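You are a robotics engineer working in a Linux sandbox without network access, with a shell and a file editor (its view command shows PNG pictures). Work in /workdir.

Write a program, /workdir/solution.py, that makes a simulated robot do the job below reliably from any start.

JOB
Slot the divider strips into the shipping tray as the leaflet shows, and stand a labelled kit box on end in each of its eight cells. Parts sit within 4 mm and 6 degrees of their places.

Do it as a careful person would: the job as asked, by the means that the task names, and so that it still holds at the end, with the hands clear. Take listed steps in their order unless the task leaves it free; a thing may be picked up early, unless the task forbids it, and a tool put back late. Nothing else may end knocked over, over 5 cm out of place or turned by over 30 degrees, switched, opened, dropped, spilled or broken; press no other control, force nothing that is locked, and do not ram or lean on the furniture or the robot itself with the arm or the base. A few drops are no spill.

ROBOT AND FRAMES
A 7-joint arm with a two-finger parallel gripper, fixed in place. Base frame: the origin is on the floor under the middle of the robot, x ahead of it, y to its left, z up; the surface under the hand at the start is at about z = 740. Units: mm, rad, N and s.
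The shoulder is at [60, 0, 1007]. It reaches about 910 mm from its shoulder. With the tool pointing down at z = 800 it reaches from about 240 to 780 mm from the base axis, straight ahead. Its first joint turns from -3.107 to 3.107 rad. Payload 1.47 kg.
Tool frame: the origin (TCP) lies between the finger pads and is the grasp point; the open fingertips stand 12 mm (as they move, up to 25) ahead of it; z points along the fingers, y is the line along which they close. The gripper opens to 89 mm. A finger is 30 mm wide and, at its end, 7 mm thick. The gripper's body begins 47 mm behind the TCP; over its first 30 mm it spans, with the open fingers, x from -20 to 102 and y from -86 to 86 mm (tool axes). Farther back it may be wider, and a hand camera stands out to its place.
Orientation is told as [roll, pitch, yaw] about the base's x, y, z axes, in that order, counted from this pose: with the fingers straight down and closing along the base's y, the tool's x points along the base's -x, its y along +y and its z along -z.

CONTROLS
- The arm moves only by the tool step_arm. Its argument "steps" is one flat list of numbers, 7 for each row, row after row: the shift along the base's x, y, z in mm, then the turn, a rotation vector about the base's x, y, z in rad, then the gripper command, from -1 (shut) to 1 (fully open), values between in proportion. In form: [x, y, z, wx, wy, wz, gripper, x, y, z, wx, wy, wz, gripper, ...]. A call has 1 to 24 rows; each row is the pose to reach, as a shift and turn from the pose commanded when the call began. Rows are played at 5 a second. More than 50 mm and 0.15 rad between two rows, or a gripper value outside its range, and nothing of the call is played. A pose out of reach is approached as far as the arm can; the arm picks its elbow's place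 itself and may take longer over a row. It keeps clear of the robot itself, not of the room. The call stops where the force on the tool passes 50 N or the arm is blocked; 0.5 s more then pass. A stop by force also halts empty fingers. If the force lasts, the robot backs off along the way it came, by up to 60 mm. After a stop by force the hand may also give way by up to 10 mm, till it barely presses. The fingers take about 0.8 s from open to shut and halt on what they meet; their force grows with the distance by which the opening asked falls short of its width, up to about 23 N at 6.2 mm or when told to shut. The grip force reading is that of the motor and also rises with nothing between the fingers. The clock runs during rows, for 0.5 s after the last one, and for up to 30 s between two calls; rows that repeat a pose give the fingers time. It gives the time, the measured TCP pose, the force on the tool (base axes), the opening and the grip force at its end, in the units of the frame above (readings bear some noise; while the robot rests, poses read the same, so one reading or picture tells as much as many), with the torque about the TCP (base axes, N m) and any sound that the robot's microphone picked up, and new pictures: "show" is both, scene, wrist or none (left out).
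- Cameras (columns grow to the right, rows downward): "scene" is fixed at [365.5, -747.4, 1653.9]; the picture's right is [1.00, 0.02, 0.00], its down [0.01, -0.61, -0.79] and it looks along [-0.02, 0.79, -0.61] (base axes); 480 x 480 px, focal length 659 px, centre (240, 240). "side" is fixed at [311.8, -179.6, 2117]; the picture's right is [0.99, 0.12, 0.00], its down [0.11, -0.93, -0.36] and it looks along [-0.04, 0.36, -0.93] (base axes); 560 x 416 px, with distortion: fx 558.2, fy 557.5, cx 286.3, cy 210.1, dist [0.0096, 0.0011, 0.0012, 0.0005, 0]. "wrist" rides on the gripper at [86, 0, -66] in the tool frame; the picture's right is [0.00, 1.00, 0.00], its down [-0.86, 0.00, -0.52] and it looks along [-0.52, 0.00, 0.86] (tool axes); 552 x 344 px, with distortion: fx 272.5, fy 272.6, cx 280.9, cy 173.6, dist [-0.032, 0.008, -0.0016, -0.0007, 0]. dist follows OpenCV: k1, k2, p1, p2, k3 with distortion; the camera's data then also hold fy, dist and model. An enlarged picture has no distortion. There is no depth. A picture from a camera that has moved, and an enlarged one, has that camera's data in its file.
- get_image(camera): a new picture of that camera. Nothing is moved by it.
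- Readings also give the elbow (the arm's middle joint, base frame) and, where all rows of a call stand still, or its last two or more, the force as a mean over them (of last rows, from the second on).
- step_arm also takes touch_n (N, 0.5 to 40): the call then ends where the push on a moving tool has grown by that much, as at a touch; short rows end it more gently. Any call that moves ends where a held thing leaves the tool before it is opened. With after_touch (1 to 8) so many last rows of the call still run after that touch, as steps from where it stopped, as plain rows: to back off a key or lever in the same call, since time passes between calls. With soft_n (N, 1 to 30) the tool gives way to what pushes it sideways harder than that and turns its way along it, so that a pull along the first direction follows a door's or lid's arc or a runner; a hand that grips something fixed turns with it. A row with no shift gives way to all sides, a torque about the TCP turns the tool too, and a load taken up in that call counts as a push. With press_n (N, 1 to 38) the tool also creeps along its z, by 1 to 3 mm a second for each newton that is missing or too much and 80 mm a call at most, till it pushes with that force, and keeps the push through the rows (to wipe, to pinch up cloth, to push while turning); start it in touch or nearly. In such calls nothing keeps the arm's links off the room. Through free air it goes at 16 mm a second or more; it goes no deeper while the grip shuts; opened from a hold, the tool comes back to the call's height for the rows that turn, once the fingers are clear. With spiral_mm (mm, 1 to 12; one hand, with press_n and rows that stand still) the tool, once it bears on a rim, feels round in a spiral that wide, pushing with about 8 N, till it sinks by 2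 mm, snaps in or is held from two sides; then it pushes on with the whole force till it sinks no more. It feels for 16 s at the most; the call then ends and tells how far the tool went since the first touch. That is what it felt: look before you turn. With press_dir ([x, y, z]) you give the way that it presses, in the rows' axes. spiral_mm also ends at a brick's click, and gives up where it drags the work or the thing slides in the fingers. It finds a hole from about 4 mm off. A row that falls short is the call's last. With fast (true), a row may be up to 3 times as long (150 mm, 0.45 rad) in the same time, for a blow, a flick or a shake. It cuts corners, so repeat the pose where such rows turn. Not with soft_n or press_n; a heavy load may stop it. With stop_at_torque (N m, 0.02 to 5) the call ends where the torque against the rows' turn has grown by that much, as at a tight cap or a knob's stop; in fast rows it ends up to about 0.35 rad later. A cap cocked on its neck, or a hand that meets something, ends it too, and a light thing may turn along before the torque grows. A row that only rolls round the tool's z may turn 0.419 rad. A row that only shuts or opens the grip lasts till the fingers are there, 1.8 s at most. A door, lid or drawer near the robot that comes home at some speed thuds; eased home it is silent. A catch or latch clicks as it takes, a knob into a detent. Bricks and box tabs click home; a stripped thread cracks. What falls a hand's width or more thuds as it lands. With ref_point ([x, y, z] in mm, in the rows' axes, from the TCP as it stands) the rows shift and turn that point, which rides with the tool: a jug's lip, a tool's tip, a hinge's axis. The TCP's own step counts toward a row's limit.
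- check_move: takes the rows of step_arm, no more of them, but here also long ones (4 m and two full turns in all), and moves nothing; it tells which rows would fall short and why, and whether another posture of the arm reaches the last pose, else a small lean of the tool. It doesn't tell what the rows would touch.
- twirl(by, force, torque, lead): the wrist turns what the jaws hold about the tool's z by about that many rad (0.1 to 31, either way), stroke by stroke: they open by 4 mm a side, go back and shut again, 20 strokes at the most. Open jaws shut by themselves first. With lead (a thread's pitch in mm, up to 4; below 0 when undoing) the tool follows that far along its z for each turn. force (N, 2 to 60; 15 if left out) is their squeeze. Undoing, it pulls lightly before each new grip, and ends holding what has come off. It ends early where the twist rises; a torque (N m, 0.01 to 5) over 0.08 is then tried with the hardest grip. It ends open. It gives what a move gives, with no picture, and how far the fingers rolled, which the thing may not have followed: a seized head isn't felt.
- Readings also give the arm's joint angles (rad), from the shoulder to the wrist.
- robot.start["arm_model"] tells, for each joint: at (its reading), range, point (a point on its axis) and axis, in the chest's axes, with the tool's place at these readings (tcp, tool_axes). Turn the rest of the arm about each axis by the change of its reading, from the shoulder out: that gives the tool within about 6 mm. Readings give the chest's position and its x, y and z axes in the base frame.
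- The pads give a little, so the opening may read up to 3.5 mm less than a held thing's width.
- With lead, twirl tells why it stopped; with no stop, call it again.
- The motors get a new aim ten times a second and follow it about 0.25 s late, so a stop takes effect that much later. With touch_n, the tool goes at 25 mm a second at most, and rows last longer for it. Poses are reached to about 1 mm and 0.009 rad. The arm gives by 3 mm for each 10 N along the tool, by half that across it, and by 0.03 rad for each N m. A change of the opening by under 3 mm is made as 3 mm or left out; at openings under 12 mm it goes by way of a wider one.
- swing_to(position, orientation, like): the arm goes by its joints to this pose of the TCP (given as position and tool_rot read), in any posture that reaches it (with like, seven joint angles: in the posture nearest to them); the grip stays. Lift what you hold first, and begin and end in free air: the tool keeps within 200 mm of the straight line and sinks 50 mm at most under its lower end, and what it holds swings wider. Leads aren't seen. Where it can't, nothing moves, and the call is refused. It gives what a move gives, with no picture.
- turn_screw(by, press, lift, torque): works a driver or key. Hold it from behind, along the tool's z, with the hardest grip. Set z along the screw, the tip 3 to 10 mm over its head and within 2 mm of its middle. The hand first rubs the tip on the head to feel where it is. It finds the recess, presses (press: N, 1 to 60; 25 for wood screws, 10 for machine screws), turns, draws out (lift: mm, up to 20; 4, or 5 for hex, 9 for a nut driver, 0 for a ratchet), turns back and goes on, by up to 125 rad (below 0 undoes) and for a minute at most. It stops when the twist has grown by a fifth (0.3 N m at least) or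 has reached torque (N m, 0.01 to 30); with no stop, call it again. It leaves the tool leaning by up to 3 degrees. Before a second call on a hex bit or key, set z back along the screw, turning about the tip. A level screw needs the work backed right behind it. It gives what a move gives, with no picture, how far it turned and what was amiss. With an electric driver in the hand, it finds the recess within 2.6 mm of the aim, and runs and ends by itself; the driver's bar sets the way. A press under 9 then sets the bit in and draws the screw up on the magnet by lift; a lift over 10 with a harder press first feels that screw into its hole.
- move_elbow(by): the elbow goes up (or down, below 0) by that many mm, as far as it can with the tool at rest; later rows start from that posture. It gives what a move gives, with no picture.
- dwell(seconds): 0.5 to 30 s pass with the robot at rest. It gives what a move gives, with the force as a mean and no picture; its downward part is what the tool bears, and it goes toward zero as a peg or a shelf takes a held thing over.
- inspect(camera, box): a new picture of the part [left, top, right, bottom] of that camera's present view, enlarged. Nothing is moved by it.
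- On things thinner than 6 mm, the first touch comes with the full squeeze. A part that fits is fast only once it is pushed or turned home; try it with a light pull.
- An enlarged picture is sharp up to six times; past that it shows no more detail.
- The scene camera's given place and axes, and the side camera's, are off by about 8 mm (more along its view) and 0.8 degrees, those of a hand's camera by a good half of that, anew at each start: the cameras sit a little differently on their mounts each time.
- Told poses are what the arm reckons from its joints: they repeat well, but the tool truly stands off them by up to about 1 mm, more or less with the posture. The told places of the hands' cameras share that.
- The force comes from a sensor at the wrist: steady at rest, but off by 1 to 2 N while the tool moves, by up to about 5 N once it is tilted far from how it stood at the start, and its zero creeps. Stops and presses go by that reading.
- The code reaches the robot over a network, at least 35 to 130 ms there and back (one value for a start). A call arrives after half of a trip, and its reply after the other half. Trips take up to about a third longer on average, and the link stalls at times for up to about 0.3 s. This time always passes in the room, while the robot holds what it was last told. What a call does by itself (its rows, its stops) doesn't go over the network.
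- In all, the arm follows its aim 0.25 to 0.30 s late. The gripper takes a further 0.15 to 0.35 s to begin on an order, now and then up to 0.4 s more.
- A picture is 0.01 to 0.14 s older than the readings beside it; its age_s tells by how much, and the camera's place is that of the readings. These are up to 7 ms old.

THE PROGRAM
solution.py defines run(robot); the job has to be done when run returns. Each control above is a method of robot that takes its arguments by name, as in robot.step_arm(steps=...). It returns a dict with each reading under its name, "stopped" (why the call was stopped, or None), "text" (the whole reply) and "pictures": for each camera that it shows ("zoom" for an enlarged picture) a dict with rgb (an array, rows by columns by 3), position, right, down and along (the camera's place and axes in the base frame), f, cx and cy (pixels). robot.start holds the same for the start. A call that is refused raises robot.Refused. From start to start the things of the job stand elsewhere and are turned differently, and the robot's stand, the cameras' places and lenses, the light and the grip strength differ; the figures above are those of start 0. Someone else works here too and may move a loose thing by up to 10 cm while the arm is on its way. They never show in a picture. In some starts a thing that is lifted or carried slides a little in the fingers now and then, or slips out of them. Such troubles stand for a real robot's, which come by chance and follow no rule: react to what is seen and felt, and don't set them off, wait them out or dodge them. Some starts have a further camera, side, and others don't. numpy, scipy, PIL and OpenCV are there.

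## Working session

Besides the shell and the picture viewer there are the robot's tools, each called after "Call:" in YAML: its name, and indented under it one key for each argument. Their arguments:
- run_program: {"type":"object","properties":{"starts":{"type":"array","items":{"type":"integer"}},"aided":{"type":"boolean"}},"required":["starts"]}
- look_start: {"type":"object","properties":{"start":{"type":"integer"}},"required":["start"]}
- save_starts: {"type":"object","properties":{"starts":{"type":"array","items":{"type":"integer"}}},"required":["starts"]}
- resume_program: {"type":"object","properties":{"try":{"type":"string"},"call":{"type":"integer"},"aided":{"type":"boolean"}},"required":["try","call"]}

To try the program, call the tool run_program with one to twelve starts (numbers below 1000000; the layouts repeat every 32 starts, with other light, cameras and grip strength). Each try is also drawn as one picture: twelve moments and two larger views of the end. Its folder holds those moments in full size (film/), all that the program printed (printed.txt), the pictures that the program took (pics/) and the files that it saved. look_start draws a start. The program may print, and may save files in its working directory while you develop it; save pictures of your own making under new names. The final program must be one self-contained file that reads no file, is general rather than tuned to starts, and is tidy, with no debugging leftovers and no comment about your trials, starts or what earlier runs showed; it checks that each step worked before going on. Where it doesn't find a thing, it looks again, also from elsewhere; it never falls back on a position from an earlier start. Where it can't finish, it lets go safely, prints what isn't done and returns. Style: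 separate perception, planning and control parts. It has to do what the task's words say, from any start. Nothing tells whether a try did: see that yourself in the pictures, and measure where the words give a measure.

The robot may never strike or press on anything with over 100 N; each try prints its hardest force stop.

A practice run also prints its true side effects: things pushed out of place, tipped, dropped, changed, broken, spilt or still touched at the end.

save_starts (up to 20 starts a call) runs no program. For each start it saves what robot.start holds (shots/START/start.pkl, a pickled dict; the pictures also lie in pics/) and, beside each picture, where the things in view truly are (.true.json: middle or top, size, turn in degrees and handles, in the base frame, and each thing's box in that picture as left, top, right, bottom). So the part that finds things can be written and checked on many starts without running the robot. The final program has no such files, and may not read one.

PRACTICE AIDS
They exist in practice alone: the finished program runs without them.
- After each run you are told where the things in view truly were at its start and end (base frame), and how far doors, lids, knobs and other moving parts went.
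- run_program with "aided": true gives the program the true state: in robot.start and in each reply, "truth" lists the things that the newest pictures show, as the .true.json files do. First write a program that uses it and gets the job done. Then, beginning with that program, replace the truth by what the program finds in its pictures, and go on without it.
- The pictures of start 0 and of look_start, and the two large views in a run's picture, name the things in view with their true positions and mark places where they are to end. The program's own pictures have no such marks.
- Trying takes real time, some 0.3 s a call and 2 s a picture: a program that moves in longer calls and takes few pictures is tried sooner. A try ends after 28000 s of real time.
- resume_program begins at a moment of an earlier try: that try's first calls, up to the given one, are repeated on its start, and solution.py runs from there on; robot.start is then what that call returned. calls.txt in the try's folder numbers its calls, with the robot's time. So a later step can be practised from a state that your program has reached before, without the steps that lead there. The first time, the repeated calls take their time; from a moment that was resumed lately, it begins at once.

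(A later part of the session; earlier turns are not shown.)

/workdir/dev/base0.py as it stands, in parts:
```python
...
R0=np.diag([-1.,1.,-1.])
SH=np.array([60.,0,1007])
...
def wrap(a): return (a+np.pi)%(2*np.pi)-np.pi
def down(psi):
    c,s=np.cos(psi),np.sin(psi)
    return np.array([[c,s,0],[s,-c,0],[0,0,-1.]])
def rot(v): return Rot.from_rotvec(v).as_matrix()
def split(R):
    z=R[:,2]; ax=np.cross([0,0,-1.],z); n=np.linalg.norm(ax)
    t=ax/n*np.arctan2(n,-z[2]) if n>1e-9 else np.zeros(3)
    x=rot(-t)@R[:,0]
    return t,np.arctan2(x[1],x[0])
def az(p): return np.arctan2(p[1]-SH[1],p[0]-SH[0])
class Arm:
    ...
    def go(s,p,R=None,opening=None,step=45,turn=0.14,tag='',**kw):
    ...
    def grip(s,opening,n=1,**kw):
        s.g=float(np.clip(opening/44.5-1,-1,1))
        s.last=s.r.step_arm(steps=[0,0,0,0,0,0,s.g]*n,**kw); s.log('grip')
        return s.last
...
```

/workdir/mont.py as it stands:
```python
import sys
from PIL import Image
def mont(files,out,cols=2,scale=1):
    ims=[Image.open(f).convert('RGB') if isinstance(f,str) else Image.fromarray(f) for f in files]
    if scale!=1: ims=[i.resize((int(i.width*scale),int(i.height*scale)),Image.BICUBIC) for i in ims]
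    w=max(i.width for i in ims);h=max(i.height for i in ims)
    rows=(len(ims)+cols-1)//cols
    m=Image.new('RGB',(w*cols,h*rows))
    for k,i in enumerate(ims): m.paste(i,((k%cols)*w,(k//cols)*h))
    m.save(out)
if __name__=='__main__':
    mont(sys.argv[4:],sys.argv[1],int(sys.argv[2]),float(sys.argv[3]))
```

Call:
run_program:
  starts: [1]
  aided: true

```text
start 1: the program ran to its end; ended at 103 s after 94 calls; force stops 0; side effects: none; picture: runs/003_start1/film.png
truly, at the start (base frame, mm): shipping tray middle [438.0, 432.0, 775.0], turned -43.0 degrees; white divider strip middle [562.0, 180.0, 789.0], turned -53.0 degrees; beige divider strip middle [610.0, 216.0, 789.0], turned -53.0 degrees; beige divider strip middle [658.0, 252.0, 789.0], turned -53.0 degrees; beige divider strip middle [706.0, 288.0, 789.0], turned -53.0 degrees; labelled kit box middle [190.0, 453.0, 815.0], turned -32.0 degrees; labelled kit box middle [237.0, 540.0, 815.0], turned -37.0 degrees; labelled kit box middle [290.0, 606.0, 815.0], turned -35.0 degrees; labelled kit box middle [390.0, 672.0, 815.0], turned -47.0 degrees; labelled kit box middle [74.0, 579.0, 815.0], turned 43.0 degrees; labelled kit box middle [119.0, 665.0, 815.0], turned -47.0 degrees; labelled kit box middle [188.0, 685.0, 815.0], turned -50.0 degrees; labelled kit box middle [246.0, 739.0, 815.0], turned -66.0 degrees
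truly, at the end (base frame, mm): shipping tray middle [438.0, 432.0, 775.0], turned -43.0 degrees; white divider strip middle [562.0, 180.0, 789.0], turned -53.0 degrees; beige divider strip middle [610.0, 216.0, 789.0], turned -53.0 degrees; beige divider strip middle [658.0, 252.0, 789.0], turned -53.0 degrees; beige divider strip middle [706.0, 288.0, 789.0], turned -53.0 degrees; labelled kit box middle [190.0, 453.0, 815.0], turned -32.0 degrees; labelled kit box middle [237.0, 540.0, 815.0], turned -37.0 degrees; labelled kit box middle [290.0, 606.0, 815.0], turned -35.0 degrees; labelled kit box middle [390.0, 672.0, 815.0], turned -47.0 degrees; labelled kit box middle [74.0, 579.0, 815.0], turned 43.0 degrees; labelled kit box middle [119.0, 665.0, 815.0], turned -47.0 degrees; labelled kit box middle [188.0, 685.0, 815.0], turned -50.0 degrees; labelled kit box middle [246.0, 739.0, 815.0], turned -66.0 degrees
 [185.6, 425.2, 982.1] [0.002, 0.003, 1.391] F [0.2, 0.3, 0.4] [-0.05, 0.03, -0.01] o 88.4 0.1 None []
 t 73.8 [185.5, 425.3, 1000.4] [0.002, 0.002, 1.391] F [0.5, 0.6, 0.7] [-0.08, 0.06, 0.0] o 88.4 0.2 None []
 t 76.2 [205.2, 443.9, 1000.5] [0.002, 0.002, 2.581] F [-0.2, 0.1, -0.1] [-0.02, -0.03, 0.0] o 88.4 0.0 None []
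 t 76.9 [204.4, 443.6, 965.3] [0.002, 0.003, 2.58] F [0.0, 0.5, 0.7] [-0.08, 0.02, -0.01] o 88.4 0.0 None []
 t 77.9 [204.7, 443.7, 1000.7] [0.0, 0.003, 2.578] F [-0.1, 0.1, 0.6] [-0.02, 0.0, 0.0] o 88.4 0.0 None []
 t 79.5 [157.1, 473.7, 1000.4] [0.0, 0.539, 2.578] F [0.0, 0.3, -0.1] [-0.06, 0.02, -0.02] o 88.4 0.0 None []
 t 80.4 [157.7, 472.8, 958.6] [0.0, 0.539, 2.578] F [0.5, 0.2, 0.4] [-0.03, 0.1, -0.03] o 88.4 0.1 None []
 t 81.2 [157.8, 473.1, 999.9] [-0.002, 0.538, 2.578] F [0.4, 0.4, 0.6] [-0.07, 0.12, -0.05] o 88.4 0.1 None []
 t 85.0 [182.6, 440.4, 1000.4] [0.0, 0.302, -2.134] F [0.3, 0.2, 0.0] [-0.02, 0.04, 0.0] o 88.4 0.2 None []
 t 85.8 [183.0, 440.3, 965.2] [0.0, 0.302, -2.133] F [-0.1, 0.5, 0.2] [-0.08, 0.0, -0.02] o 88.4 0.0 None []
 t 86.6 [182.2, 440.2, 1000.2] [0.0, 0.304, -2.133] F [0.0, 0.2, 0.0] [-0.04, -0.01, -0.01] o 88.4 0.1 None []
 t 90.0 [174.9, 461.9, 1000.0] [0.0, -0.002, -0.557] F [-0.4, 0.1, 0.2] [-0.02, -0.06, 0.0] o 88.4 0.1 None []
 t 90.8 [175.1, 461.7, 965.6] [0.0, -0.002, -0.56] F [-0.6, 0.7, 0.1] [-0.09, -0.09, 0.0] o 88.4 0.0 None []
 t 91.6 [175.3, 461.9, 1000.0] [0.0, -0.002, -0.56] F [0.1, 0.6, 0.0] [-0.1, 0.01, 0.0] o 88.4 0.1 None []
 t 93.0 [222.9, 431.8, 1000.5] [0.0, 0.544, -0.559] F [0.2, 0.8, 0.4] [-0.11, -0.01, 0.06] o 88.4 0.0 None []
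 t 93.8 [222.7, 431.5, 958.4] [-0.005, 0.545, -0.56] F [0.3, 0.5, 0.1] [-0.07, 0.03, 0.05] o 88.4 0.1 None []
 t 94.6 [223.6, 432.0, 999.8] [-0.002, 0.541, -0.56] F [0.1, 0.8, 0.2] [-0.11, 0.0, 0.06] o 88.4 0.1 None []
 t 98.2 [180.3, 438.8, 1000.5] [0.0, 0.002, 0.956] F [0.5, 0.2, 0.3] [-0.04, 0.08, 0.0] o 88.4 0.0 None []
 t 98.9 [179.4, 438.8, 964.8] [0.0, 0.004, 0.955] F [0.1, 0.6, 0.1] [-0.1, 0.02, 0.0] o 88.4 0.0 None []
 t 99.8 [180.5, 437.9, 999.9] [0.0, 0.002, 0.953] F [0.0, 0.1, -0.1] [-0.01, 0.01, 0.0] o 88.4 0.2 None []
 t 101.3 [151.9, 390.9, 1000.0] [0.0, -0.4, 1.011] F [0.3, 0.7, 0.1] [-0.08, 0.05, -0.02] o 88.4 0.0 None []
 t 102.1 [151.1, 391.3, 961.9] [0.0, -0.398, 1.012] F [0.3, 0.3, 0.0] [-0.03, 0.05, 0.01] o 88.4 0.0 None []
 t 102.9 [151.4, 390.7, 1000.1] [0.002, -0.398, 1.01] F [0.0, 0.6, 0.1] [-0.07, 0.0, -0.03] o 88.4 0.0 None []
```

```bash
cd /workdir; ls runs; ls runs/003_start1/pics | grep png | tr '\n' ' '; head -c 600 runs/003_start1/printed.txt
```

```text
002_start1
003_start1
000_scene.png 000_side.png 000_wrist.png 004_zoom.png 005_zoom.png 006_zoom.png 007_zoom.png 008_zoom.png 009_zoom.png 011_zoom.png 012_zoom.png 013_zoom.png 014_zoom.png 015_zoom.png 016_zoom.png 019_zoom.png 020_zoom.png 021_zoom.png 022_zoom.png 023_zoom.png 024_zoom.png 026_zoom.png 027_zoom.png 030_zoom.png 031_zoom.png 035_zoom.png 036_zoom.png 041_zoom.png 042_zoom.png 044_zoom.png 045_zoom.png 047_zoom.png 048_zoom.png 055_zoom.png 056_zoom.png 062_zoom.png 063_zoom.png 069_zoom.png 070_zoom.png 076_zoom.png 080_zoom.png 085_zoom.png 090_zoom.png 095_zoom.png 099_zoom.png 104_zoom.png 108_zoom.png {'name': 'shipping tray', 'centre': [438.0, 432.0, 775.0], 'size': [230.0, 216.0, 70.0], 'yaw': -43.0, 'tilt': 0, 'foot_top_z': [740.0, 810.0]}
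 t 6.8 [459.7, 411.8, 992.0] [0.004, 0.002, 2.391] F [0.0, 0.3, -0.1] [-0.06, 0.0, -0.01] o 88.7 0.0 None []
 t 10.1 [442.2, 436.1, 984.1] [-0.003, 0.099, -2.319] F [-0.4, -0.2, 0.1] [0.0, -0.03, 0.0] o 88.7 0.0 None []
 t 13.4 [417.0, 452.4, 992.5] [0.0, 0.002, -0.749] F [0.1, 0.6, 0.0] [-0.09, 0.01, -0.01] o 88.7 0.0 None []
t: 16.7
position: [472.3, 439.4, 997.0]
tool_rot: [-0.035, 0.358, 0.077]
contact_force: [-0.5, 0.3, 0.4]
ft_torque: [-0.06, -0.
```

```bash
cd /workdir; P=runs/003_start1/pics; sed -n 5,22p runs/003_start1/printed.txt; python3 mont.py viz/a.png 3 1 $P/{004,005,006,007,008,009,013,014,015}_zoom.png;  python3 mont.py viz/b.png 3 1 $P/{041,044,047,042,045,048}_zoom.png; python3 mont.py viz/c.png 3 1 $P/{055,062,069,056,063,070}_zoom.png; python3 mont.py viz/d.png 3 1.2 $P/{076,080,085,090,095,099,104,108}_zoom.png
```

```text
t: 16.7
position: [472.3, 439.4, 997.0]
tool_rot: [-0.035, 0.358, 0.077]
contact_force: [-0.5, 0.3, 0.4]
ft_torque: [-0.06, -0.1, 0.03]
opening: 88.7
gripper_force: 0.0
joint angles: [0.686, 0.993, 0.188, 0.438, 0.058, 2.011, -2.395]
elbow: [265.0, 181.2, 1124.1]
out of reach, approached as far as the arm can: row 10 (row 10: the arm is stretched; short by 8.0 mm and 0.105 rad)
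joints allow a turn about the tool's z of: [5.585, -0.698]
chest position: [-0.3, -0.1, 1007.1]
chest axes: [[1.0, 0.0, 0.0], [0.0, 1.0, 0.0], [0.0, 0.0, 1.0]]
 t 16.7 [472.3, 439.4, 997.0] [-0.035, 0.358, 0.077] F [-0.5, 0.3, 0.4] [-0.06, -0.1, 0.03] o 88.7 0.0 None []
 t 20.8 [437.9, 371.5, 1023.2] [0.0, 0.502, -1.571] F [0.1, 0.3, 0.0] [-0.02, 0.0, 0.0] o 88.7 0.0 None []
 t 27.8 [438.8, 436.6, 1003.1] [0.0, 0.204, 1.395] F [-0.1, 0.0, 0.4] [-0.02, -0.01, 0.0] o 88.7 0.0 None []
 t 34.9 [380.3, 300.3, 999.9] [-0.002, 0.0, -1.047] F [0.4, 0.6, -0.6] [-0.06, 0.04, -0.02] o 88.7 0.1 None []
grip t 35.7 [380.0, 299.4, 1000.2] [0.0, 0.0, -1.05] F [0.3, 0.3, 0.0] [-0.04, 0.05, -0.01] o 88.7 0.1 None []
```

View /workdir/viz/a.png

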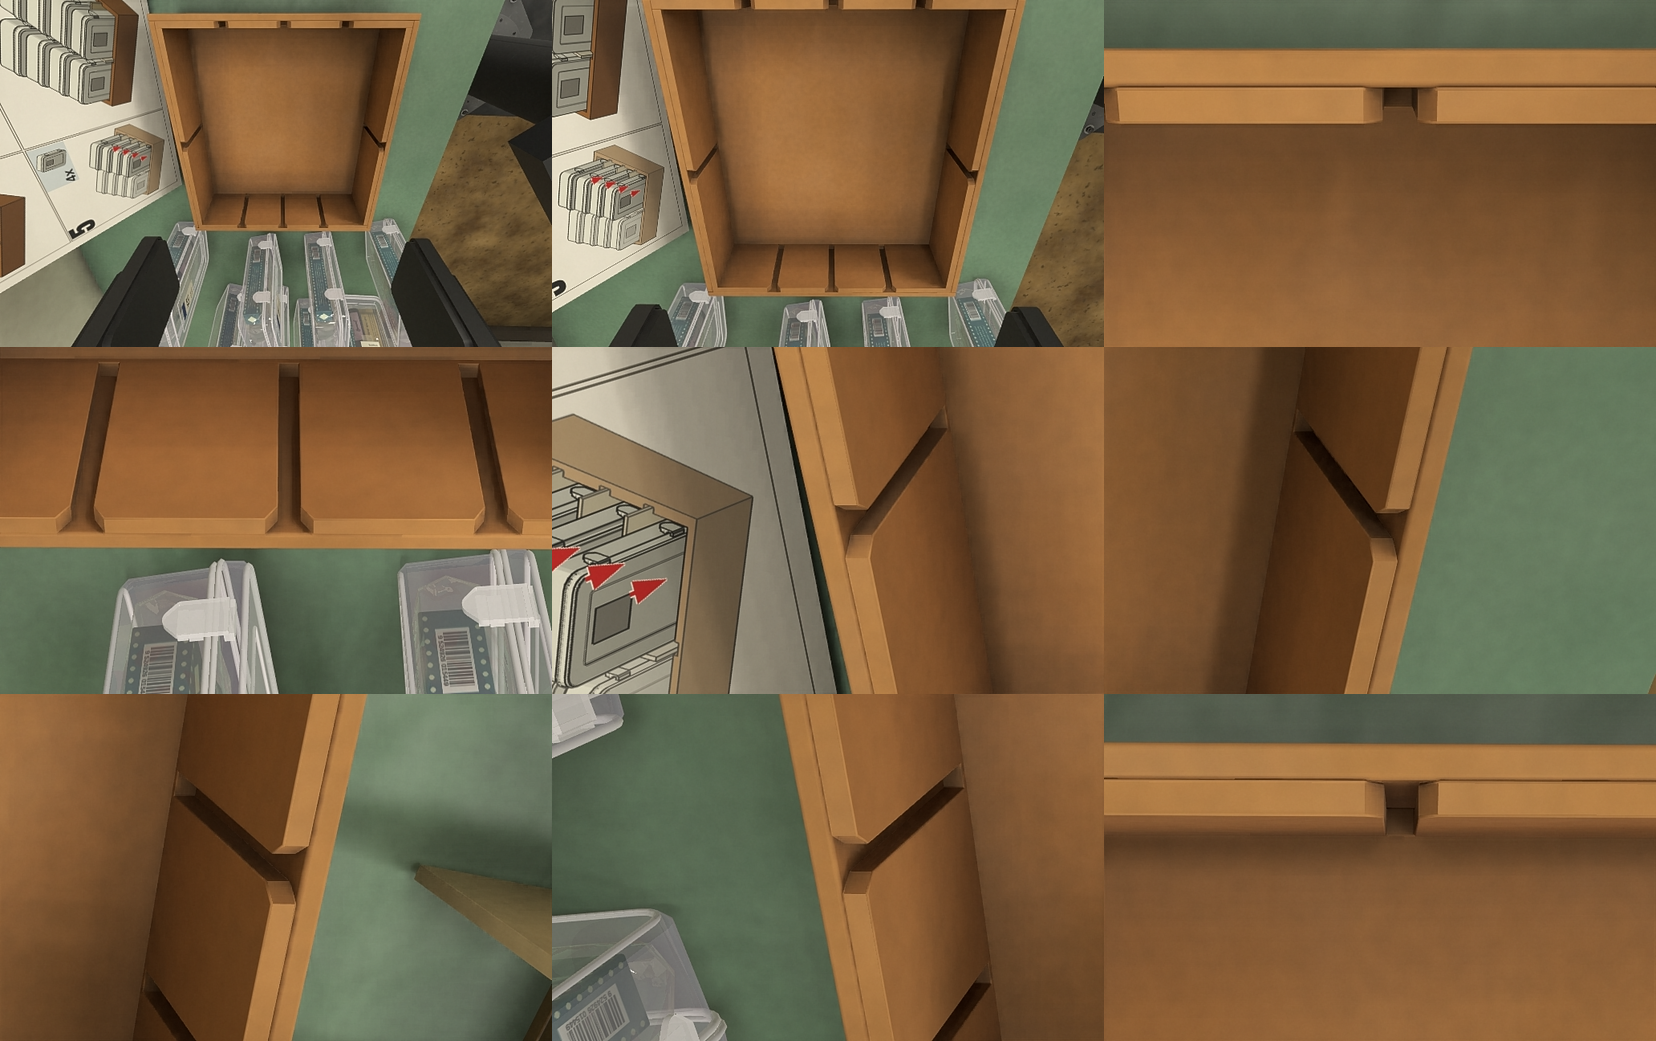

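View /workdir/viz/b.png

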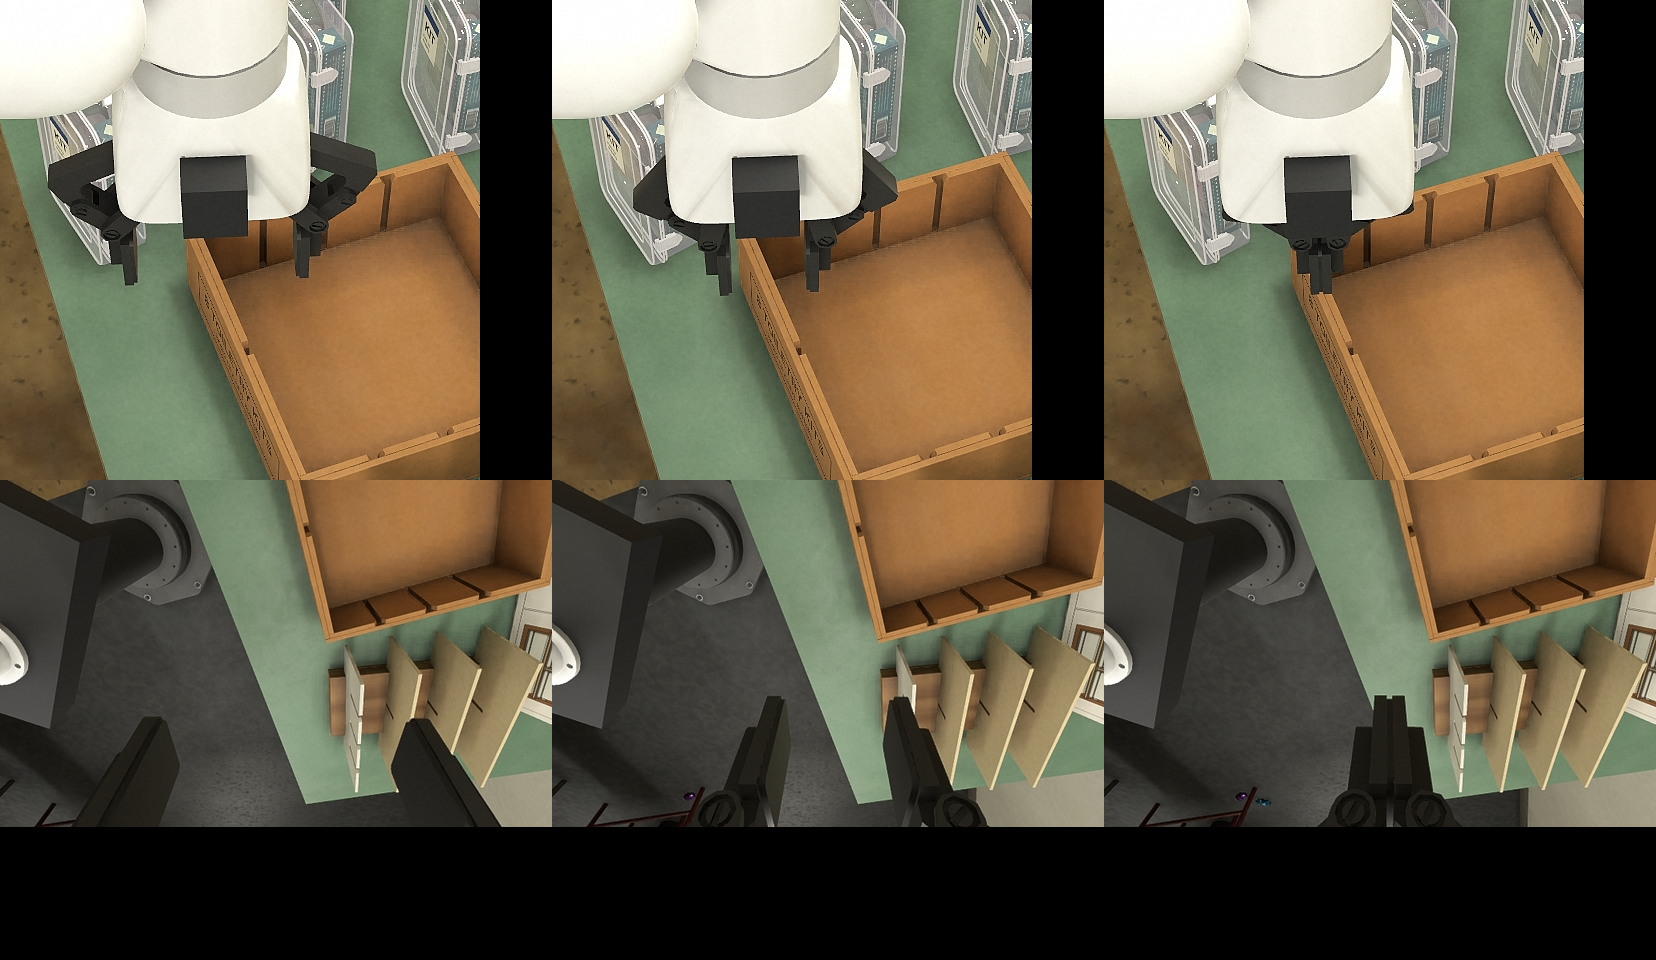

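View /workdir/viz/c.png

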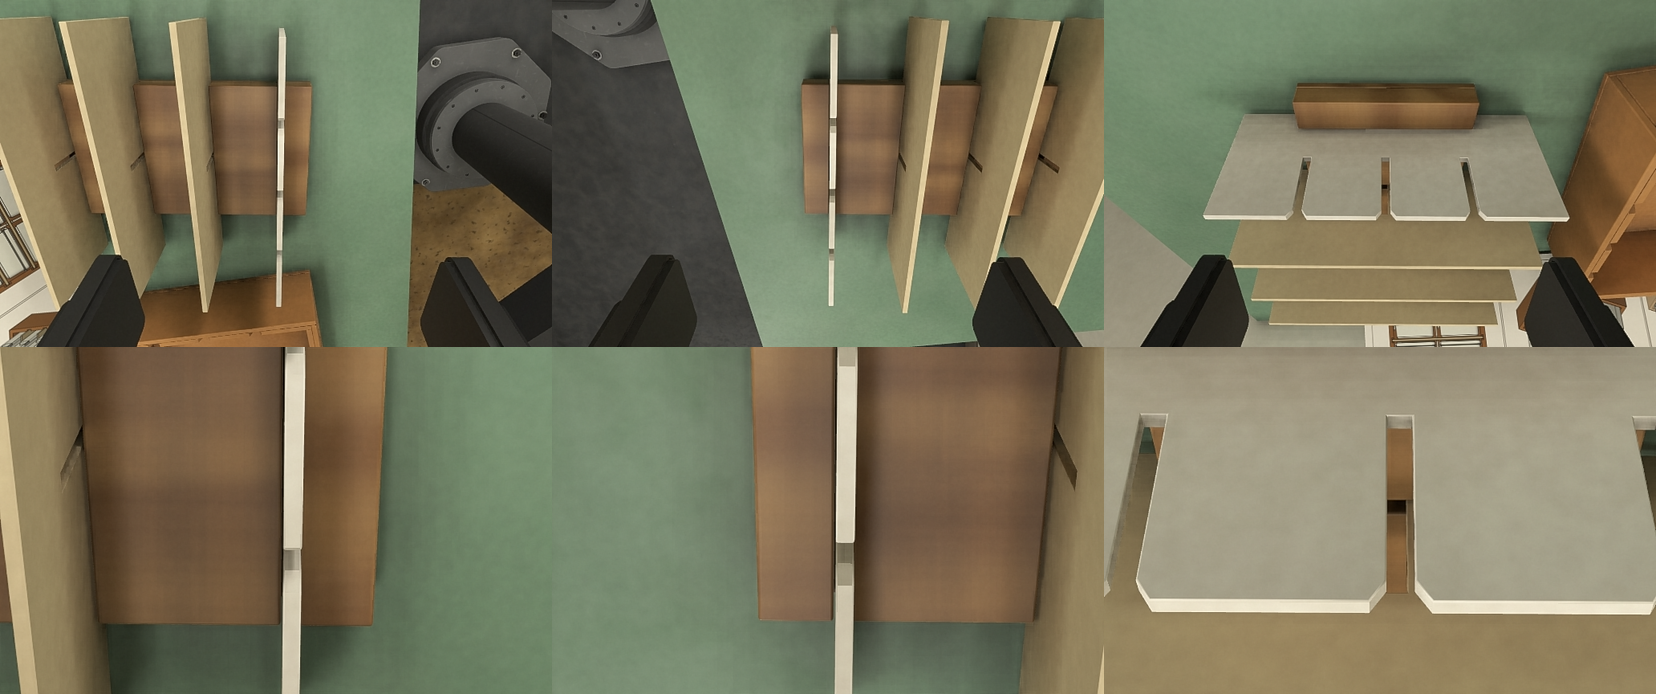

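View /workdir/viz/d.png

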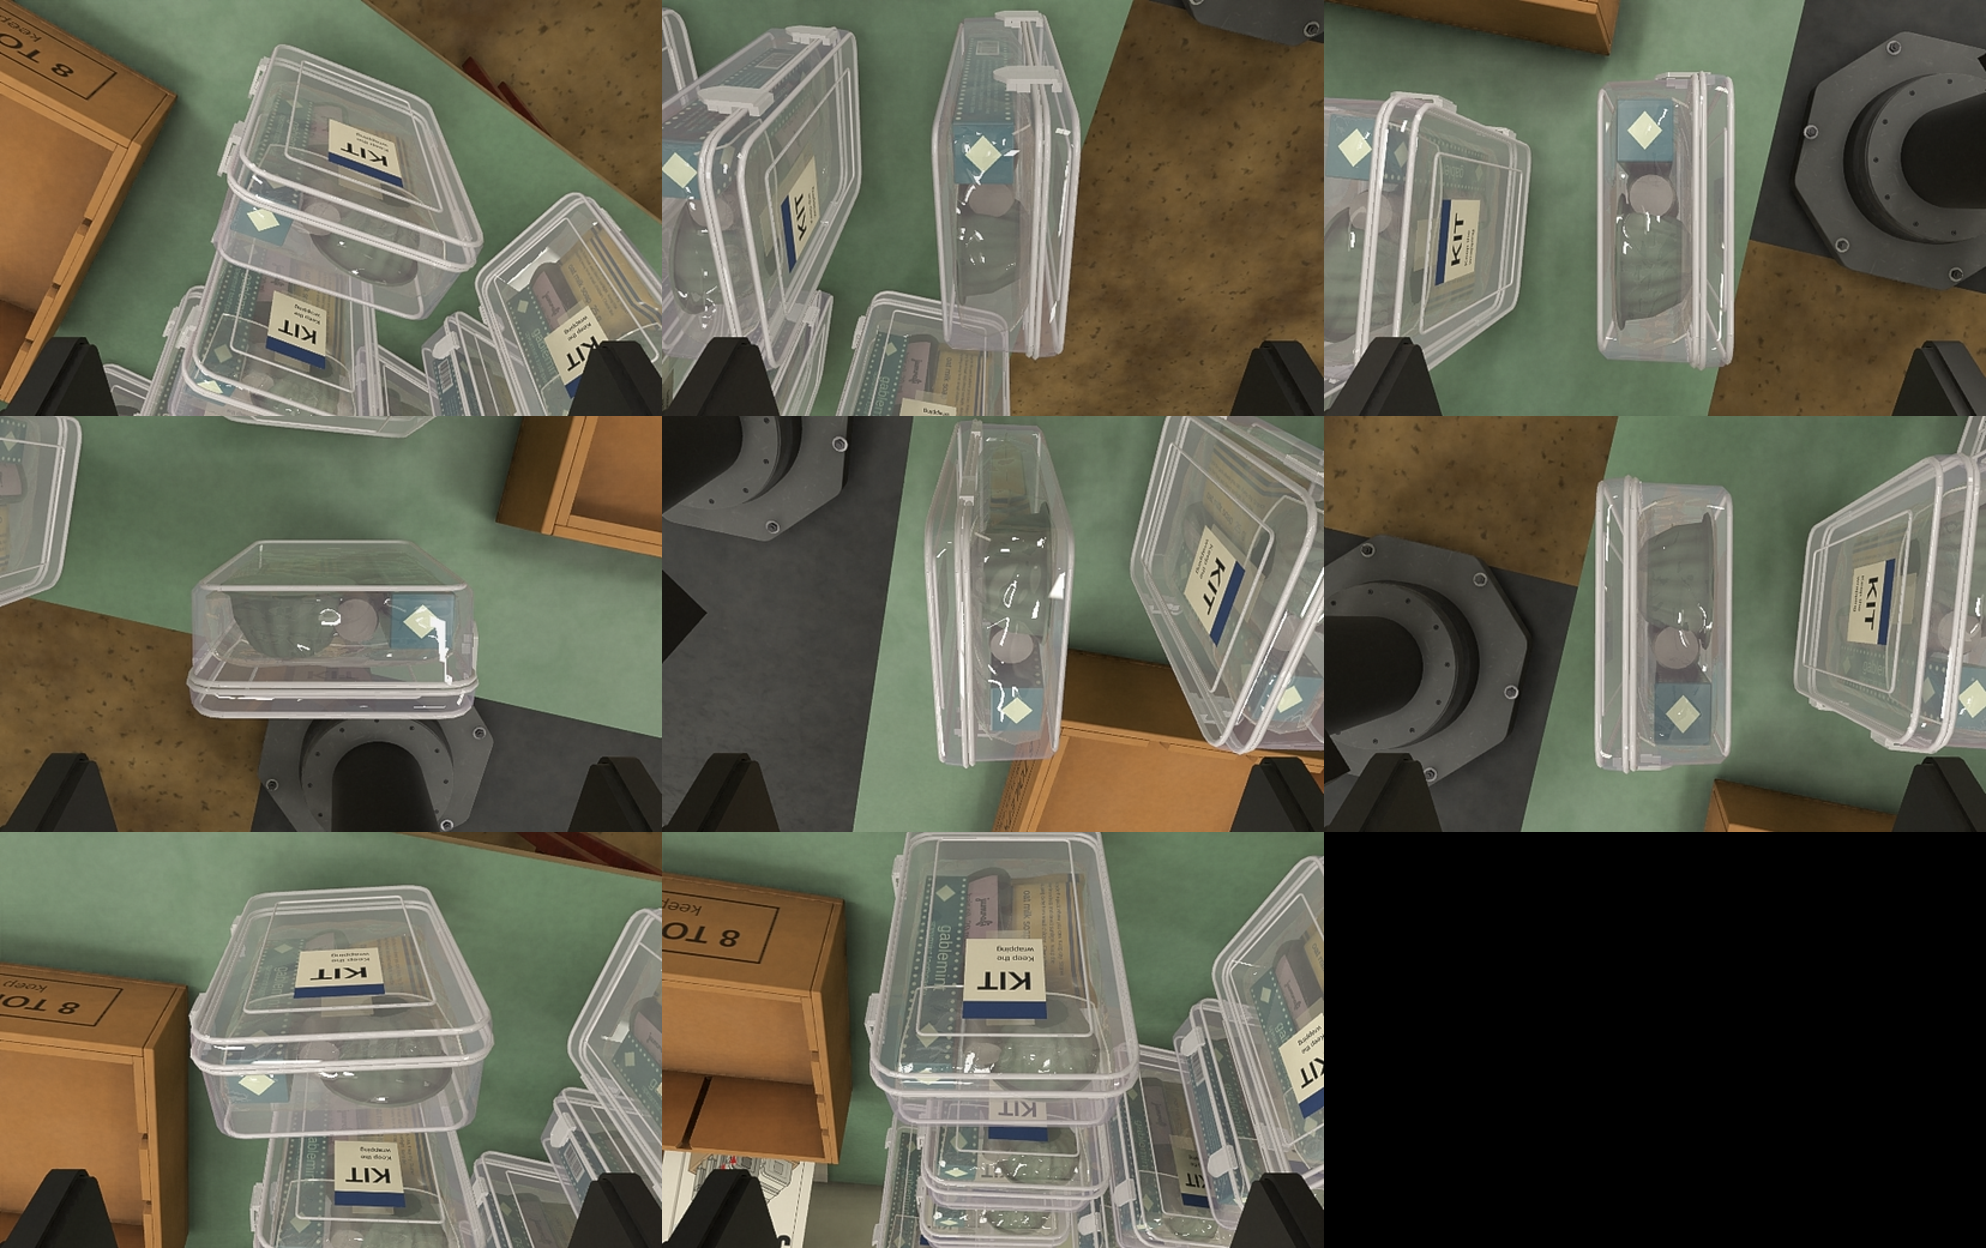

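```bash
cd /workdir && cat > dev/aided1.py <<'EOF'
def stretch(p,R):
    Q=p-247*R[:,2]-SH; a=Q@R[:,2]
    return np.hypot(a,np.linalg.norm(Q-a*R[:,2])-76)
def lean(p,R,ref,lim=640):
    p=np.array(p,float); A=az(ref); ax=np.array([np.sin(A),-np.cos(A),0])
    for t in np.radians(np.arange(0,40,0.5)):
        Q=rot(ax*t); q=ref+Q@(p-ref)
        if stretch(q,Q@R)<lim: break
    return q,Q@R
def run(robot):
    a=Arm(robot)
    def truth():
        seen={}
        for cam in ('wrist','side'):
            for t in robot.get_image(camera=cam)['truth']: seen[(t['name'],tuple(t['centre']))]=t
        return list(seen.values())
    def near(T,name,p): 
        return min((t for t in T if name in t['name']),key=lambda t:np.linalg.norm(np.array(t['centre'])-p))
    def inhand(name,tag):
        T=robot.get_image(camera='wrist')['truth']
        try: t=near(T,name,a.p+a.R[:,2]*60)
        except ValueError: print('INHAND none'); return T
        print('INHAND',tag,name,np.round(a.R.T@(np.array(t['centre'])-a.last['position']),1),t['yaw'],t['tilt'],t['foot_top_z'],a.last['opening'])
        return T
    T=robot.start['truth']
    tray=near(T,'tray',0)
    strips=[t for t in T if 'divider' in t['name']]
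    strips.sort(key=lambda t:np.hypot(*t['centre'][:2]))
    boxes=[t for t in T if 'kit' in t['name']]
    boxes.sort(key=lambda t:np.hypot(t['centre'][0]-60,t['centre'][1]))
    def frame(t):
        y=np.radians(t['yaw']); return np.array([*t['centre'][:2],0]),y,np.array([np.cos(y),np.sin(y),0]),np.array([-np.sin(y),np.cos(y),0])
    Z=np.array([0,0,1.])
    def lgo(p,R,drop=0,**kw):
        return a.go(*lean(p,R,p-Z*drop),**kw)
    def update(t,T):
        try: n=near(T,t['name'],np.array(t['centre']))
        except ValueError: return t
        if np.linalg.norm(np.array(n['centre'])-t['centre'])>1.5 or abs(n['yaw']-t['yaw'])>1: print('MOVED',t['name'],t['centre'],t['yaw'],n['centre'],n['yaw'],n['tilt'])
        return n
    for k,t in enumerate(strips):
        off=28 if k==0 else 35
        for _ in range(2):
            c,y,ex,ey=frame(t); R=down(y+np.pi); g=c-ex*off
            if _==0: lgo(g+Z*990,R,opening=30)
            lgo(g+Z*880,R,opening=30)
            t=update(t,robot.get_image(camera='wrist')['truth'])
        c,y,ex,ey=frame(t); R=down(y+np.pi); g=c-ex*off
        lgo(g+Z*833,R,touch_n=8)
        a.grip(0)
        lgo(g+Z*870,R,drop=88,step=15); inhand('divider','lift')
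        lgo(g+Z*990,R,drop=88); inhand('divider','up')
        for _ in range(2):
            c,y,ex,ey=frame(tray)
            if k==0: R=down(y+np.pi/2); g=c+ey*off
            else: R=down(y+np.pi); g=c-ex*off+ey*50*(2-k)
            lgo(g+Z*(990,940)[_],R); tray=update(tray,inhand('divider','over'))
        c,y,ex,ey=frame(tray)
        if k==0: R=down(y+np.pi/2); g=c+ey*off
        else: R=down(y+np.pi); g=c-ex*off+ey*50*(2-k)
        a.go(g+Z*930,R)
        a.go(g+Z*828,R,touch_n=6,step=6,tag='INSERT'); inhand('divider','in')
        a.grip(20); a.go(a.p+Z*60); a.go([*a.p[:2],990]); print('PLACED',near(truth(),t['name'],g+Z*789)); 
    for k,t in enumerate(boxes):
        for _ in range(2):
            c,y,ex,ey=frame(t)
            flip=abs(wrap(y-az(c)))>abs(wrap(y+np.pi-az(c)))+1
            R=down(y+np.pi*flip)
            if _==0: lgo(c+Z*1000,R,opening=58)
            lgo(c+Z*950,R,drop=70,opening=58)
            t=update(t,robot.get_image(camera='wrist')['truth'])
        c,y,ex,ey=frame(t); R=down(y+np.pi*flip)
        lgo(c+Z*897,R,drop=15,touch_n=8)
        print('LEAN',np.degrees(np.linalg.norm(split(a.R)[0])))
        a.grip(0)
        a.go(a.p+Z*15,step=8); inhand('kit','lift')
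        lgo(c+Z*950,R,drop=157)
        lgo(c+Z*1065,R,drop=157); inhand('kit','up')
        for _ in range(2):
            c,y,ex,ey=frame(tray); R=down(y+np.pi*flip)
            g=c+ex*53.5*(-1 if k<4 else 1)+ey*(75-50*(k%4))
            if _==0: lgo(g+Z*1065-ey*20+ex*10,R,drop=157)
            else: lgo(g+Z*1000,R,drop=157)
            tray=update(tray,inhand('kit','over'))
        a.go(g+Z*897,R,touch_n=6,step=6,tag='INSERT'); inhand('kit','in')
        if k%4: a.go(a.p-ey*2,opening=47); a.grip(47,2)
        else: a.grip(48)
        a.go(a.p+Z*40,step=10); a.go([*a.p[:2],1000]); print('PLACED',g,near(truth(),t['name'],g+Z*820))
    print('.\n'*1500)
EOF
cat dev/base0.py dev/aided1.py > solution.py; python3 -c "
from solution import *
print(stretch(np.array([472.3, 439.4, 997.0]),Rot.from_euler('xyz',[-0.035, 0.358, 0.077]).as_matrix()@R0))"; sed -i "s/print('.\\\\n'\*1500)/print(' '*3000)/" dev/aided1.py; tail -1 dev/aided1.py;  cat dev/base0.py dev/aided1.py > solution.py
```

```text
648.8645613302955
    print(' '*3000)
```

Call:
run_program:
  starts: [0]
  aided: true

```text
start 0: the program ran to its end; ended at 305 s after 286 calls; force stops 0; side effects: none; picture: runs/004_start0/film.png
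truly, at the start (base frame, mm): shipping tray middle [355.0, 355.0, 775.0], turned -45.0 degrees; white divider strip middle [497.0, 24.0, 789.0], turned -26.0 degrees; beige divider strip middle [523.0, 78.0, 789.0], turned -26.0 degrees; beige divider strip middle [549.0, 132.0, 789.0], turned -26.0 degrees; beige divider strip middle [575.0, 186.0, 789.0], turned -26.0 degrees; labelled kit box middle [132.0, 364.0, 815.0], turned -38.0 degrees; labelled kit box middle [184.0, 471.0, 815.0], turned -47.0 degrees; labelled kit box middle [233.0, 534.0, 815.0], turned -44.0 degrees; labelled kit box middle [325.0, 629.0, 815.0], turned -72.0 degrees; labelled kit box middle [13.0, 532.0, 815.0], turned -51.0 degrees; labelled kit box middle [53.0, 587.0, 815.0], turned -47.0 degrees; labelled kit box middle [125.0, 631.0, 815.0], turned -59.0 degrees; labelled kit box middle [210.0, 713.0, 815.0], turned -64.0 degrees
truly, at the end (base frame, mm): shipping tray middle [353.0, 357.0, 775.0], turned -45.0 degrees; white divider strip middle [354.0, 357.0, 791.0], turned -135.0 degrees; beige divider strip middle [389.0, 392.0, 791.0], turned -45.0 degrees; beige divider strip middle [353.0, 357.0, 791.0], turned -45.0 degrees; beige divider strip middle [313.0, 328.0, 837.0], turned -46.0 degrees; labelled kit box middle [369.0, 448.0, 820.0], turned -45.0 degrees; labelled kit box middle [335.0, 412.0, 820.0], turned -46.0 degrees; labelled kit box middle [260.0, 344.0, 822.0], turned -45.0 degrees; labelled kit box middle [432.0, 198.0, 761.0], turned -45.0 degrees; labelled kit box middle [300.0, 377.0, 820.0], turned -45.0 degrees; labelled kit box middle [445.0, 372.0, 820.0], turned -45.0 degrees; labelled kit box middle [411.0, 336.0, 820.0], turned -45.0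 degrees; labelled kit box middle [333.0, 271.0, 871.0], turned -45.0 degrees; strip holder middle [540.0, 102.0, 751.0], turned -28.0 degrees; leaflet middle [637.0, 411.0, 873.0], turned -44.0 degrees
```

```bash
cd /workdir; grep -E "INHAND|INSERT|PLACED|MOVED|LEAN" runs/004_start0/printed.txt | cut -c1-170 | sed -e "s/'name': //; s/'size': [^]]*],//"
```

```text
INHAND lift divider [-28.4   0.3  43.8] -26.0 0 [782.0, 870.0] 4.1
INHAND up divider [-28.    0.5  44. ] -26.0 0 [902.0, 990.0] 4.1
INHAND over divider [-27.6   0.3  43.8] -135.0 0 [902.0, 991.0] 4.1
INHAND over divider [-26.8   0.6  43.9] -135.0 0 [851.0, 941.0] 4.1
INSERT t 21.8 [375.1, 375.3, 834.7] [-0.002, 0.003, -2.353] F [0.0, 0.1, 0.7] [-0.01, 0.02, 0.0] o 4.1 21.0 stopped in row 17: the force on the tool changed by as much as
INHAND in divider [-27.3   0.1  43.6] -135.0 0 [747.0, 835.0] 4.1
PLACED {'white divider strip', 'centre': [356.0, 356.0, 791.0],  'yaw': -135.0, 'tilt': 0, 'foot_top_z': [747.0, 835.0]}
INHAND lift divider [-35.6   0.5  42.7] -26.0 0 [783.0, 871.0] 4.1
INHAND up divider [-35.6   0.8  43.2] -26.0 0 [902.0, 990.0] 4.1
INHAND over divider [-34.7   0.8  43.9] -45.0 0 [902.0, 991.0] 4.1
INHAND over divider [-34.6   0.9  43.5] -45.0 1 [852.0, 940.0] 4.1
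INSERT t 45.9 [366.5, 415.3, 834.3] [0.005, -0.002, -0.783] F [-0.2, 0.0, 0.8] [-0.04, -0.02, 0.0] o 4.1 20.4 stopped in row 17: the force on the tool changed by as much 
INHAND in divider [-35.1   0.5  43.4] -45.0 0 [747.0, 835.0] 4.1
PLACED {'beige divider strip', 'centre': [392.0, 390.0, 791.0],  'yaw': -45.0, 'tilt': 0, 'foot_top_z': [747.0, 835.0]}
INHAND lift divider [-35.1   0.1  43.3] -26.0 0 [783.0, 871.0] 4.1
INHAND up divider [-34.8  -0.   43.9] -26.0 0 [902.0, 990.0] 4.1
INHAND over divider [-33.8   0.3  43.7] -45.0 0 [902.0, 990.0] 4.1
INHAND over divider [-34.8   0.4  43.8] -45.0 0 [852.0, 940.0] 4.1
INSERT t 70.3 [331.8, 378.8, 835.1] [-0.003, 0.0, -0.787] F [-0.5, -0.3, 0.6] [-0.04, 0.0, 0.02] o 4.1 20.9 stopped in row 17: the force on the tool changed by as much as
INHAND in divider [-33.9   0.5  44.1] -135.0 0 [747.0, 835.0] 4.1
PLACED {'beige divider strip', 'centre': [356.0, 354.0, 791.0],  'yaw': -45.0, 'tilt': 0, 'foot_top_z': [747.0, 835.0]}
INHAND lift divider [-35.9   0.   44. ] -26.0 0 [782.0, 871.0] 4.1
INHAND up divider [-35.4  -0.5  42.9] -26.0 0 [903.0, 991.0] 4.1
INHAND over divider [-33.4   0.3  47.5] -45.0 4 [891.0, 993.0] 4.1
INHAND over divider [-34.3   0.5  47.7] -45.0 4 [841.0, 943.0] 4.1
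INSERT t 90.4 [295.2, 344.3, 894.5] [0.0, -0.002, -0.787] F [-0.1, 0.2, 0.2] [-0.02, 0.02, 0.01] o 4.1 20.3 stopped in row 8: the force on the tool changed by as much as 
INHAND in divider [-33.2   0.4  47.6] -45.0 4 [795.0, 898.0] 4.1
PLACED {'beige divider strip', 'centre': [323.0, 317.0, 835.0],  'yaw': -45.0, 'tilt': 16, 'foot_top_z': [764.0, 907.0]}
LEAN 0.0
INHAND lift kit [-0.5 -0.3 82.4] -38.0 0 [755.0, 905.0] 42.0
INHAND up kit [-0.  -0.2 82.5] -38.0 0 [908.0, 1058.0] 42.0
INHAND over kit [-0.4 -1.1 82.5] -45.0 0 [909.0, 1059.0] 42.0
INHAND over kit [-0.4 -0.8 82. ] -45.0 0 [844.0, 994.0] 42.0
INSERT t 116.6 [369.8, 446.8, 902.4] [-0.002, 0.0, 2.356] F [-0.3, 0.5, 0.3] [-0.02, -0.02, 0.0] o 42.0 23.0 stopped in row 18: the force on the tool changed by as much a
INHAND in kit [-0.  -0.1 82.4] -45.0 0 [745.0, 895.0] 42.0
PLACED [370.2027958  445.86322138   0.        ] {'labelled kit box', 'centre': [370.0, 447.0, 820.0],  'yaw': -45.0, 'tilt': 0, 'foot_
LEAN 0.0
INHAND lift kit [ 1.2  0.7 81.4] -47.0 0 [755.0, 905.0] 42.0
INHAND up kit [ 0.8  0.2 81.8] -47.0 0 [908.0, 1059.0] 42.0
INHAND over kit [ 1.2  0.4 81.7] -45.0 0 [908.0, 1058.0] 42.0
INHAND over kit [ 0.6  0.2 81.2] -45.0 0 [843.0, 994.0] 42.0
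INSERT t 143.7 [335.5, 409.7, 910.6] [0.009, 0.006, -0.787] F [0.1, 0.3, -0.9] [-0.04, 0.02, 0.02] o 42.0 22.9 stopped in row 18: the force on the tool changed by as much
INHAND in kit [ 0.8 -0.2 81.6] -45.0 0 [754.0, 904.0] 42.0
PLACED [334.84745674 410.50788232   0.        ] {'labelled kit box', 'centre': [336.0, 408.0, 820.0],  'yaw': -44.0, 'tilt': 0, 'foot_
LEAN 0.0
INHAND lift kit [ 0.1  0.7 81.5] -51.0 0 [755.0, 905.0] 42.0
INHAND up kit [-0.8  0.3 81.3] -51.0 0 [908.0, 1058.0] 42.0
INHAND over kit [-1.3  0.6 81.5] -45.0 0 [907.0, 1058.0] 42.0
INHAND over kit [-6.1 -1.9 49.7] -45.0 8 [882.0, 1045.0] 44.4
INSERT t 166.2 [303.6, 375.5, 1007.3] [-0.002, -0.002, -0.784] F [-0.5, 0.3, -1.7] [-0.05, -0.03, 0.02] o 42.0 22.4 stopped in row 3: the force on the tool changed by as 
INHAND in kit [-7.6  0.  42.3] -45.0 8 [883.0, 1046.0] 42.0
PLACED [299.49211768 375.15254326   0.        ] {'labelled kit box', 'centre': [302.0, 377.0, 820.0],  'yaw': -45.0, 'tilt': 0, 'foot_
LEAN 0.0
INHAND lift kit [-0.9  0.3 81.4] -44.0 0 [755.0, 906.0] 42.0
INHAND up kit [-0.5  0.5 81.4] -44.0 0 [908.0, 1058.0] 42.0
INHAND over kit [-0.8  0.2 82.1] -45.0 0 [908.0, 1058.0] 42.0
INHAND over kit [-0.   0.1 82.4] -45.0 0 [843.0, 993.0] 42.0
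INSERT t 193.6 [264.0, 341.1, 915.2] [-0.01, 0.0, 2.35] F [0.2, 0.2, -1.3] [-0.03, 0.03, 0.01] o 42.0 22.9 stopped in row 17: the force on the tool changed by as much as 
INHAND in kit [-0.6  0.2 82.2] -45.0 0 [758.0, 908.0] 42.0
PLACED [263.13677862 340.7972042    0.        ] {'labelled kit box', 'centre': [263.0, 341.0, 820.0],  'yaw': -46.0, 'tilt': 0, 'foot_
LEAN 0.0
INHAND lift kit [-0.4  0.  81.3] -47.0 0 [756.0, 906.0] 42.0
INHAND up kit [-0.5  0.1 81.4] -47.0 0 [908.0, 1058.0] 42.0
INHAND over kit [-0.7  0.  81.6] -45.0 0 [908.0, 1058.0] 42.0
INHAND over kit [-0.5  0.6 82. ] -44.0 0 [844.0, 994.0] 42.0
INSERT t 224.8 [445.4, 371.8, 901.5] [0.009, 0.002, -0.778] F [0.0, 0.1, 0.3] [-0.04, 0.02, 0.0] o 42.0 22.9 stopped in row 18: the force on the tool changed by as much a
INHAND in kit [-0.5 -0.2 81.5] -44.0 0 [745.0, 895.0] 42.0
PLACED [444.86322138 371.2027958    0.        ] {'labelled kit box', 'centre': [446.0, 372.0, 820.0],  'yaw': -44.0, 'tilt': 0, 'foot_
LEAN 0.0
INHAND lift kit [ 0.1  0.6 81.9] -59.0 0 [755.0, 905.0] 42.0
INHAND up kit [-0.5  0.2 81.4] -59.0 0 [908.0, 1058.0] 42.0
INHAND over kit [-1.9  0.1 81.7] -45.0 0 [908.0, 1058.0] 42.0
INHAND over kit [-1.6  0.7 81. ] -45.0 0 [842.0, 993.0] 42.0
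INSERT t 249.9 [409.6, 336.3, 910.9] [0.002, -0.004, -0.792] F [0.2, 0.7, 0.7] [-0.04, -0.05, 0.0] o 42.0 22.8 stopped in row 18: the force on the tool changed by as much
INHAND in kit [-0.9  0.6 81.9] -45.0 0 [754.0, 905.0] 42.0
PLACED [409.50788232 335.84745674   0.        ] {'labelled kit box', 'centre': [411.0, 334.0, 820.0],  'yaw': -46.0, 'tilt': 0, 'foot_
LEAN 0.0
INHAND lift kit [ 0.4  0.9 81.6] -72.0 0 [755.0, 905.0] 42.0
INHAND up kit [ 1.5  0.3 82.1] -72.0 6 [902.0, 1062.0] 42.0
INHAND over kit [ 0.7  0.4 82. ] -45.0 0 [907.0, 1057.0] 42.0
INHAND over kit [ -0.5 -11.1  72.1] -45.0 10 [868.0, 1025.0] 45.2
INSERT t 272.8 [381.2, 301.5, 1012.5] [0.018, 0.005, -0.791] F [-0.3, -0.1, -1.7] [-0.02, 0.01, 0.01] o 42.0 15.9 stopped in row 3: the force on the tool changed by as mu
INHAND in kit [-3.4 -0.3 66.5] -45.0 3 [869.0, 1024.0] 42.0
PLACED [374.15254326 300.49211768   0.        ] {'labelled kit box', 'centre': [411.0, 336.0, 820.0],  'yaw': -46.0, 'tilt': 0, 'foot_
LEAN 6.000000000000002
INHAND lift kit [-8.3 -3.8 80.5] -64.0 0 [755.0, 905.0] 42.4
INHAND up kit [-6.8 -1.9 78.4] -64.0 7 [908.0, 1069.0] 42.4
INHAND over kit [-7.1 -3.4 80.2] -45.0 5 [905.0, 1064.0] 42.4
INHAND over kit [-5.9  0.2 86.8] -45.0 3 [836.0, 991.0] 42.0
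INSERT t 300.0 [338.5, 266.5, 969.2] [0.0, 0.002, -0.786] F [0.2, 0.5, -1.3] [-0.05, 0.03, 0.01] o 42.0 22.4 stopped in row 7: the force on the tool changed by as much as
INHAND in kit [-6.5  0.  86.2] -45.0 3 [805.0, 960.0] 42.0
PLACED [337.7972042  266.13677862   0.        ] {'labelled kit box', 'centre': [333.0, 271.0, 871.0],  'yaw': -45.0, 'tilt': 16, 'foot
```

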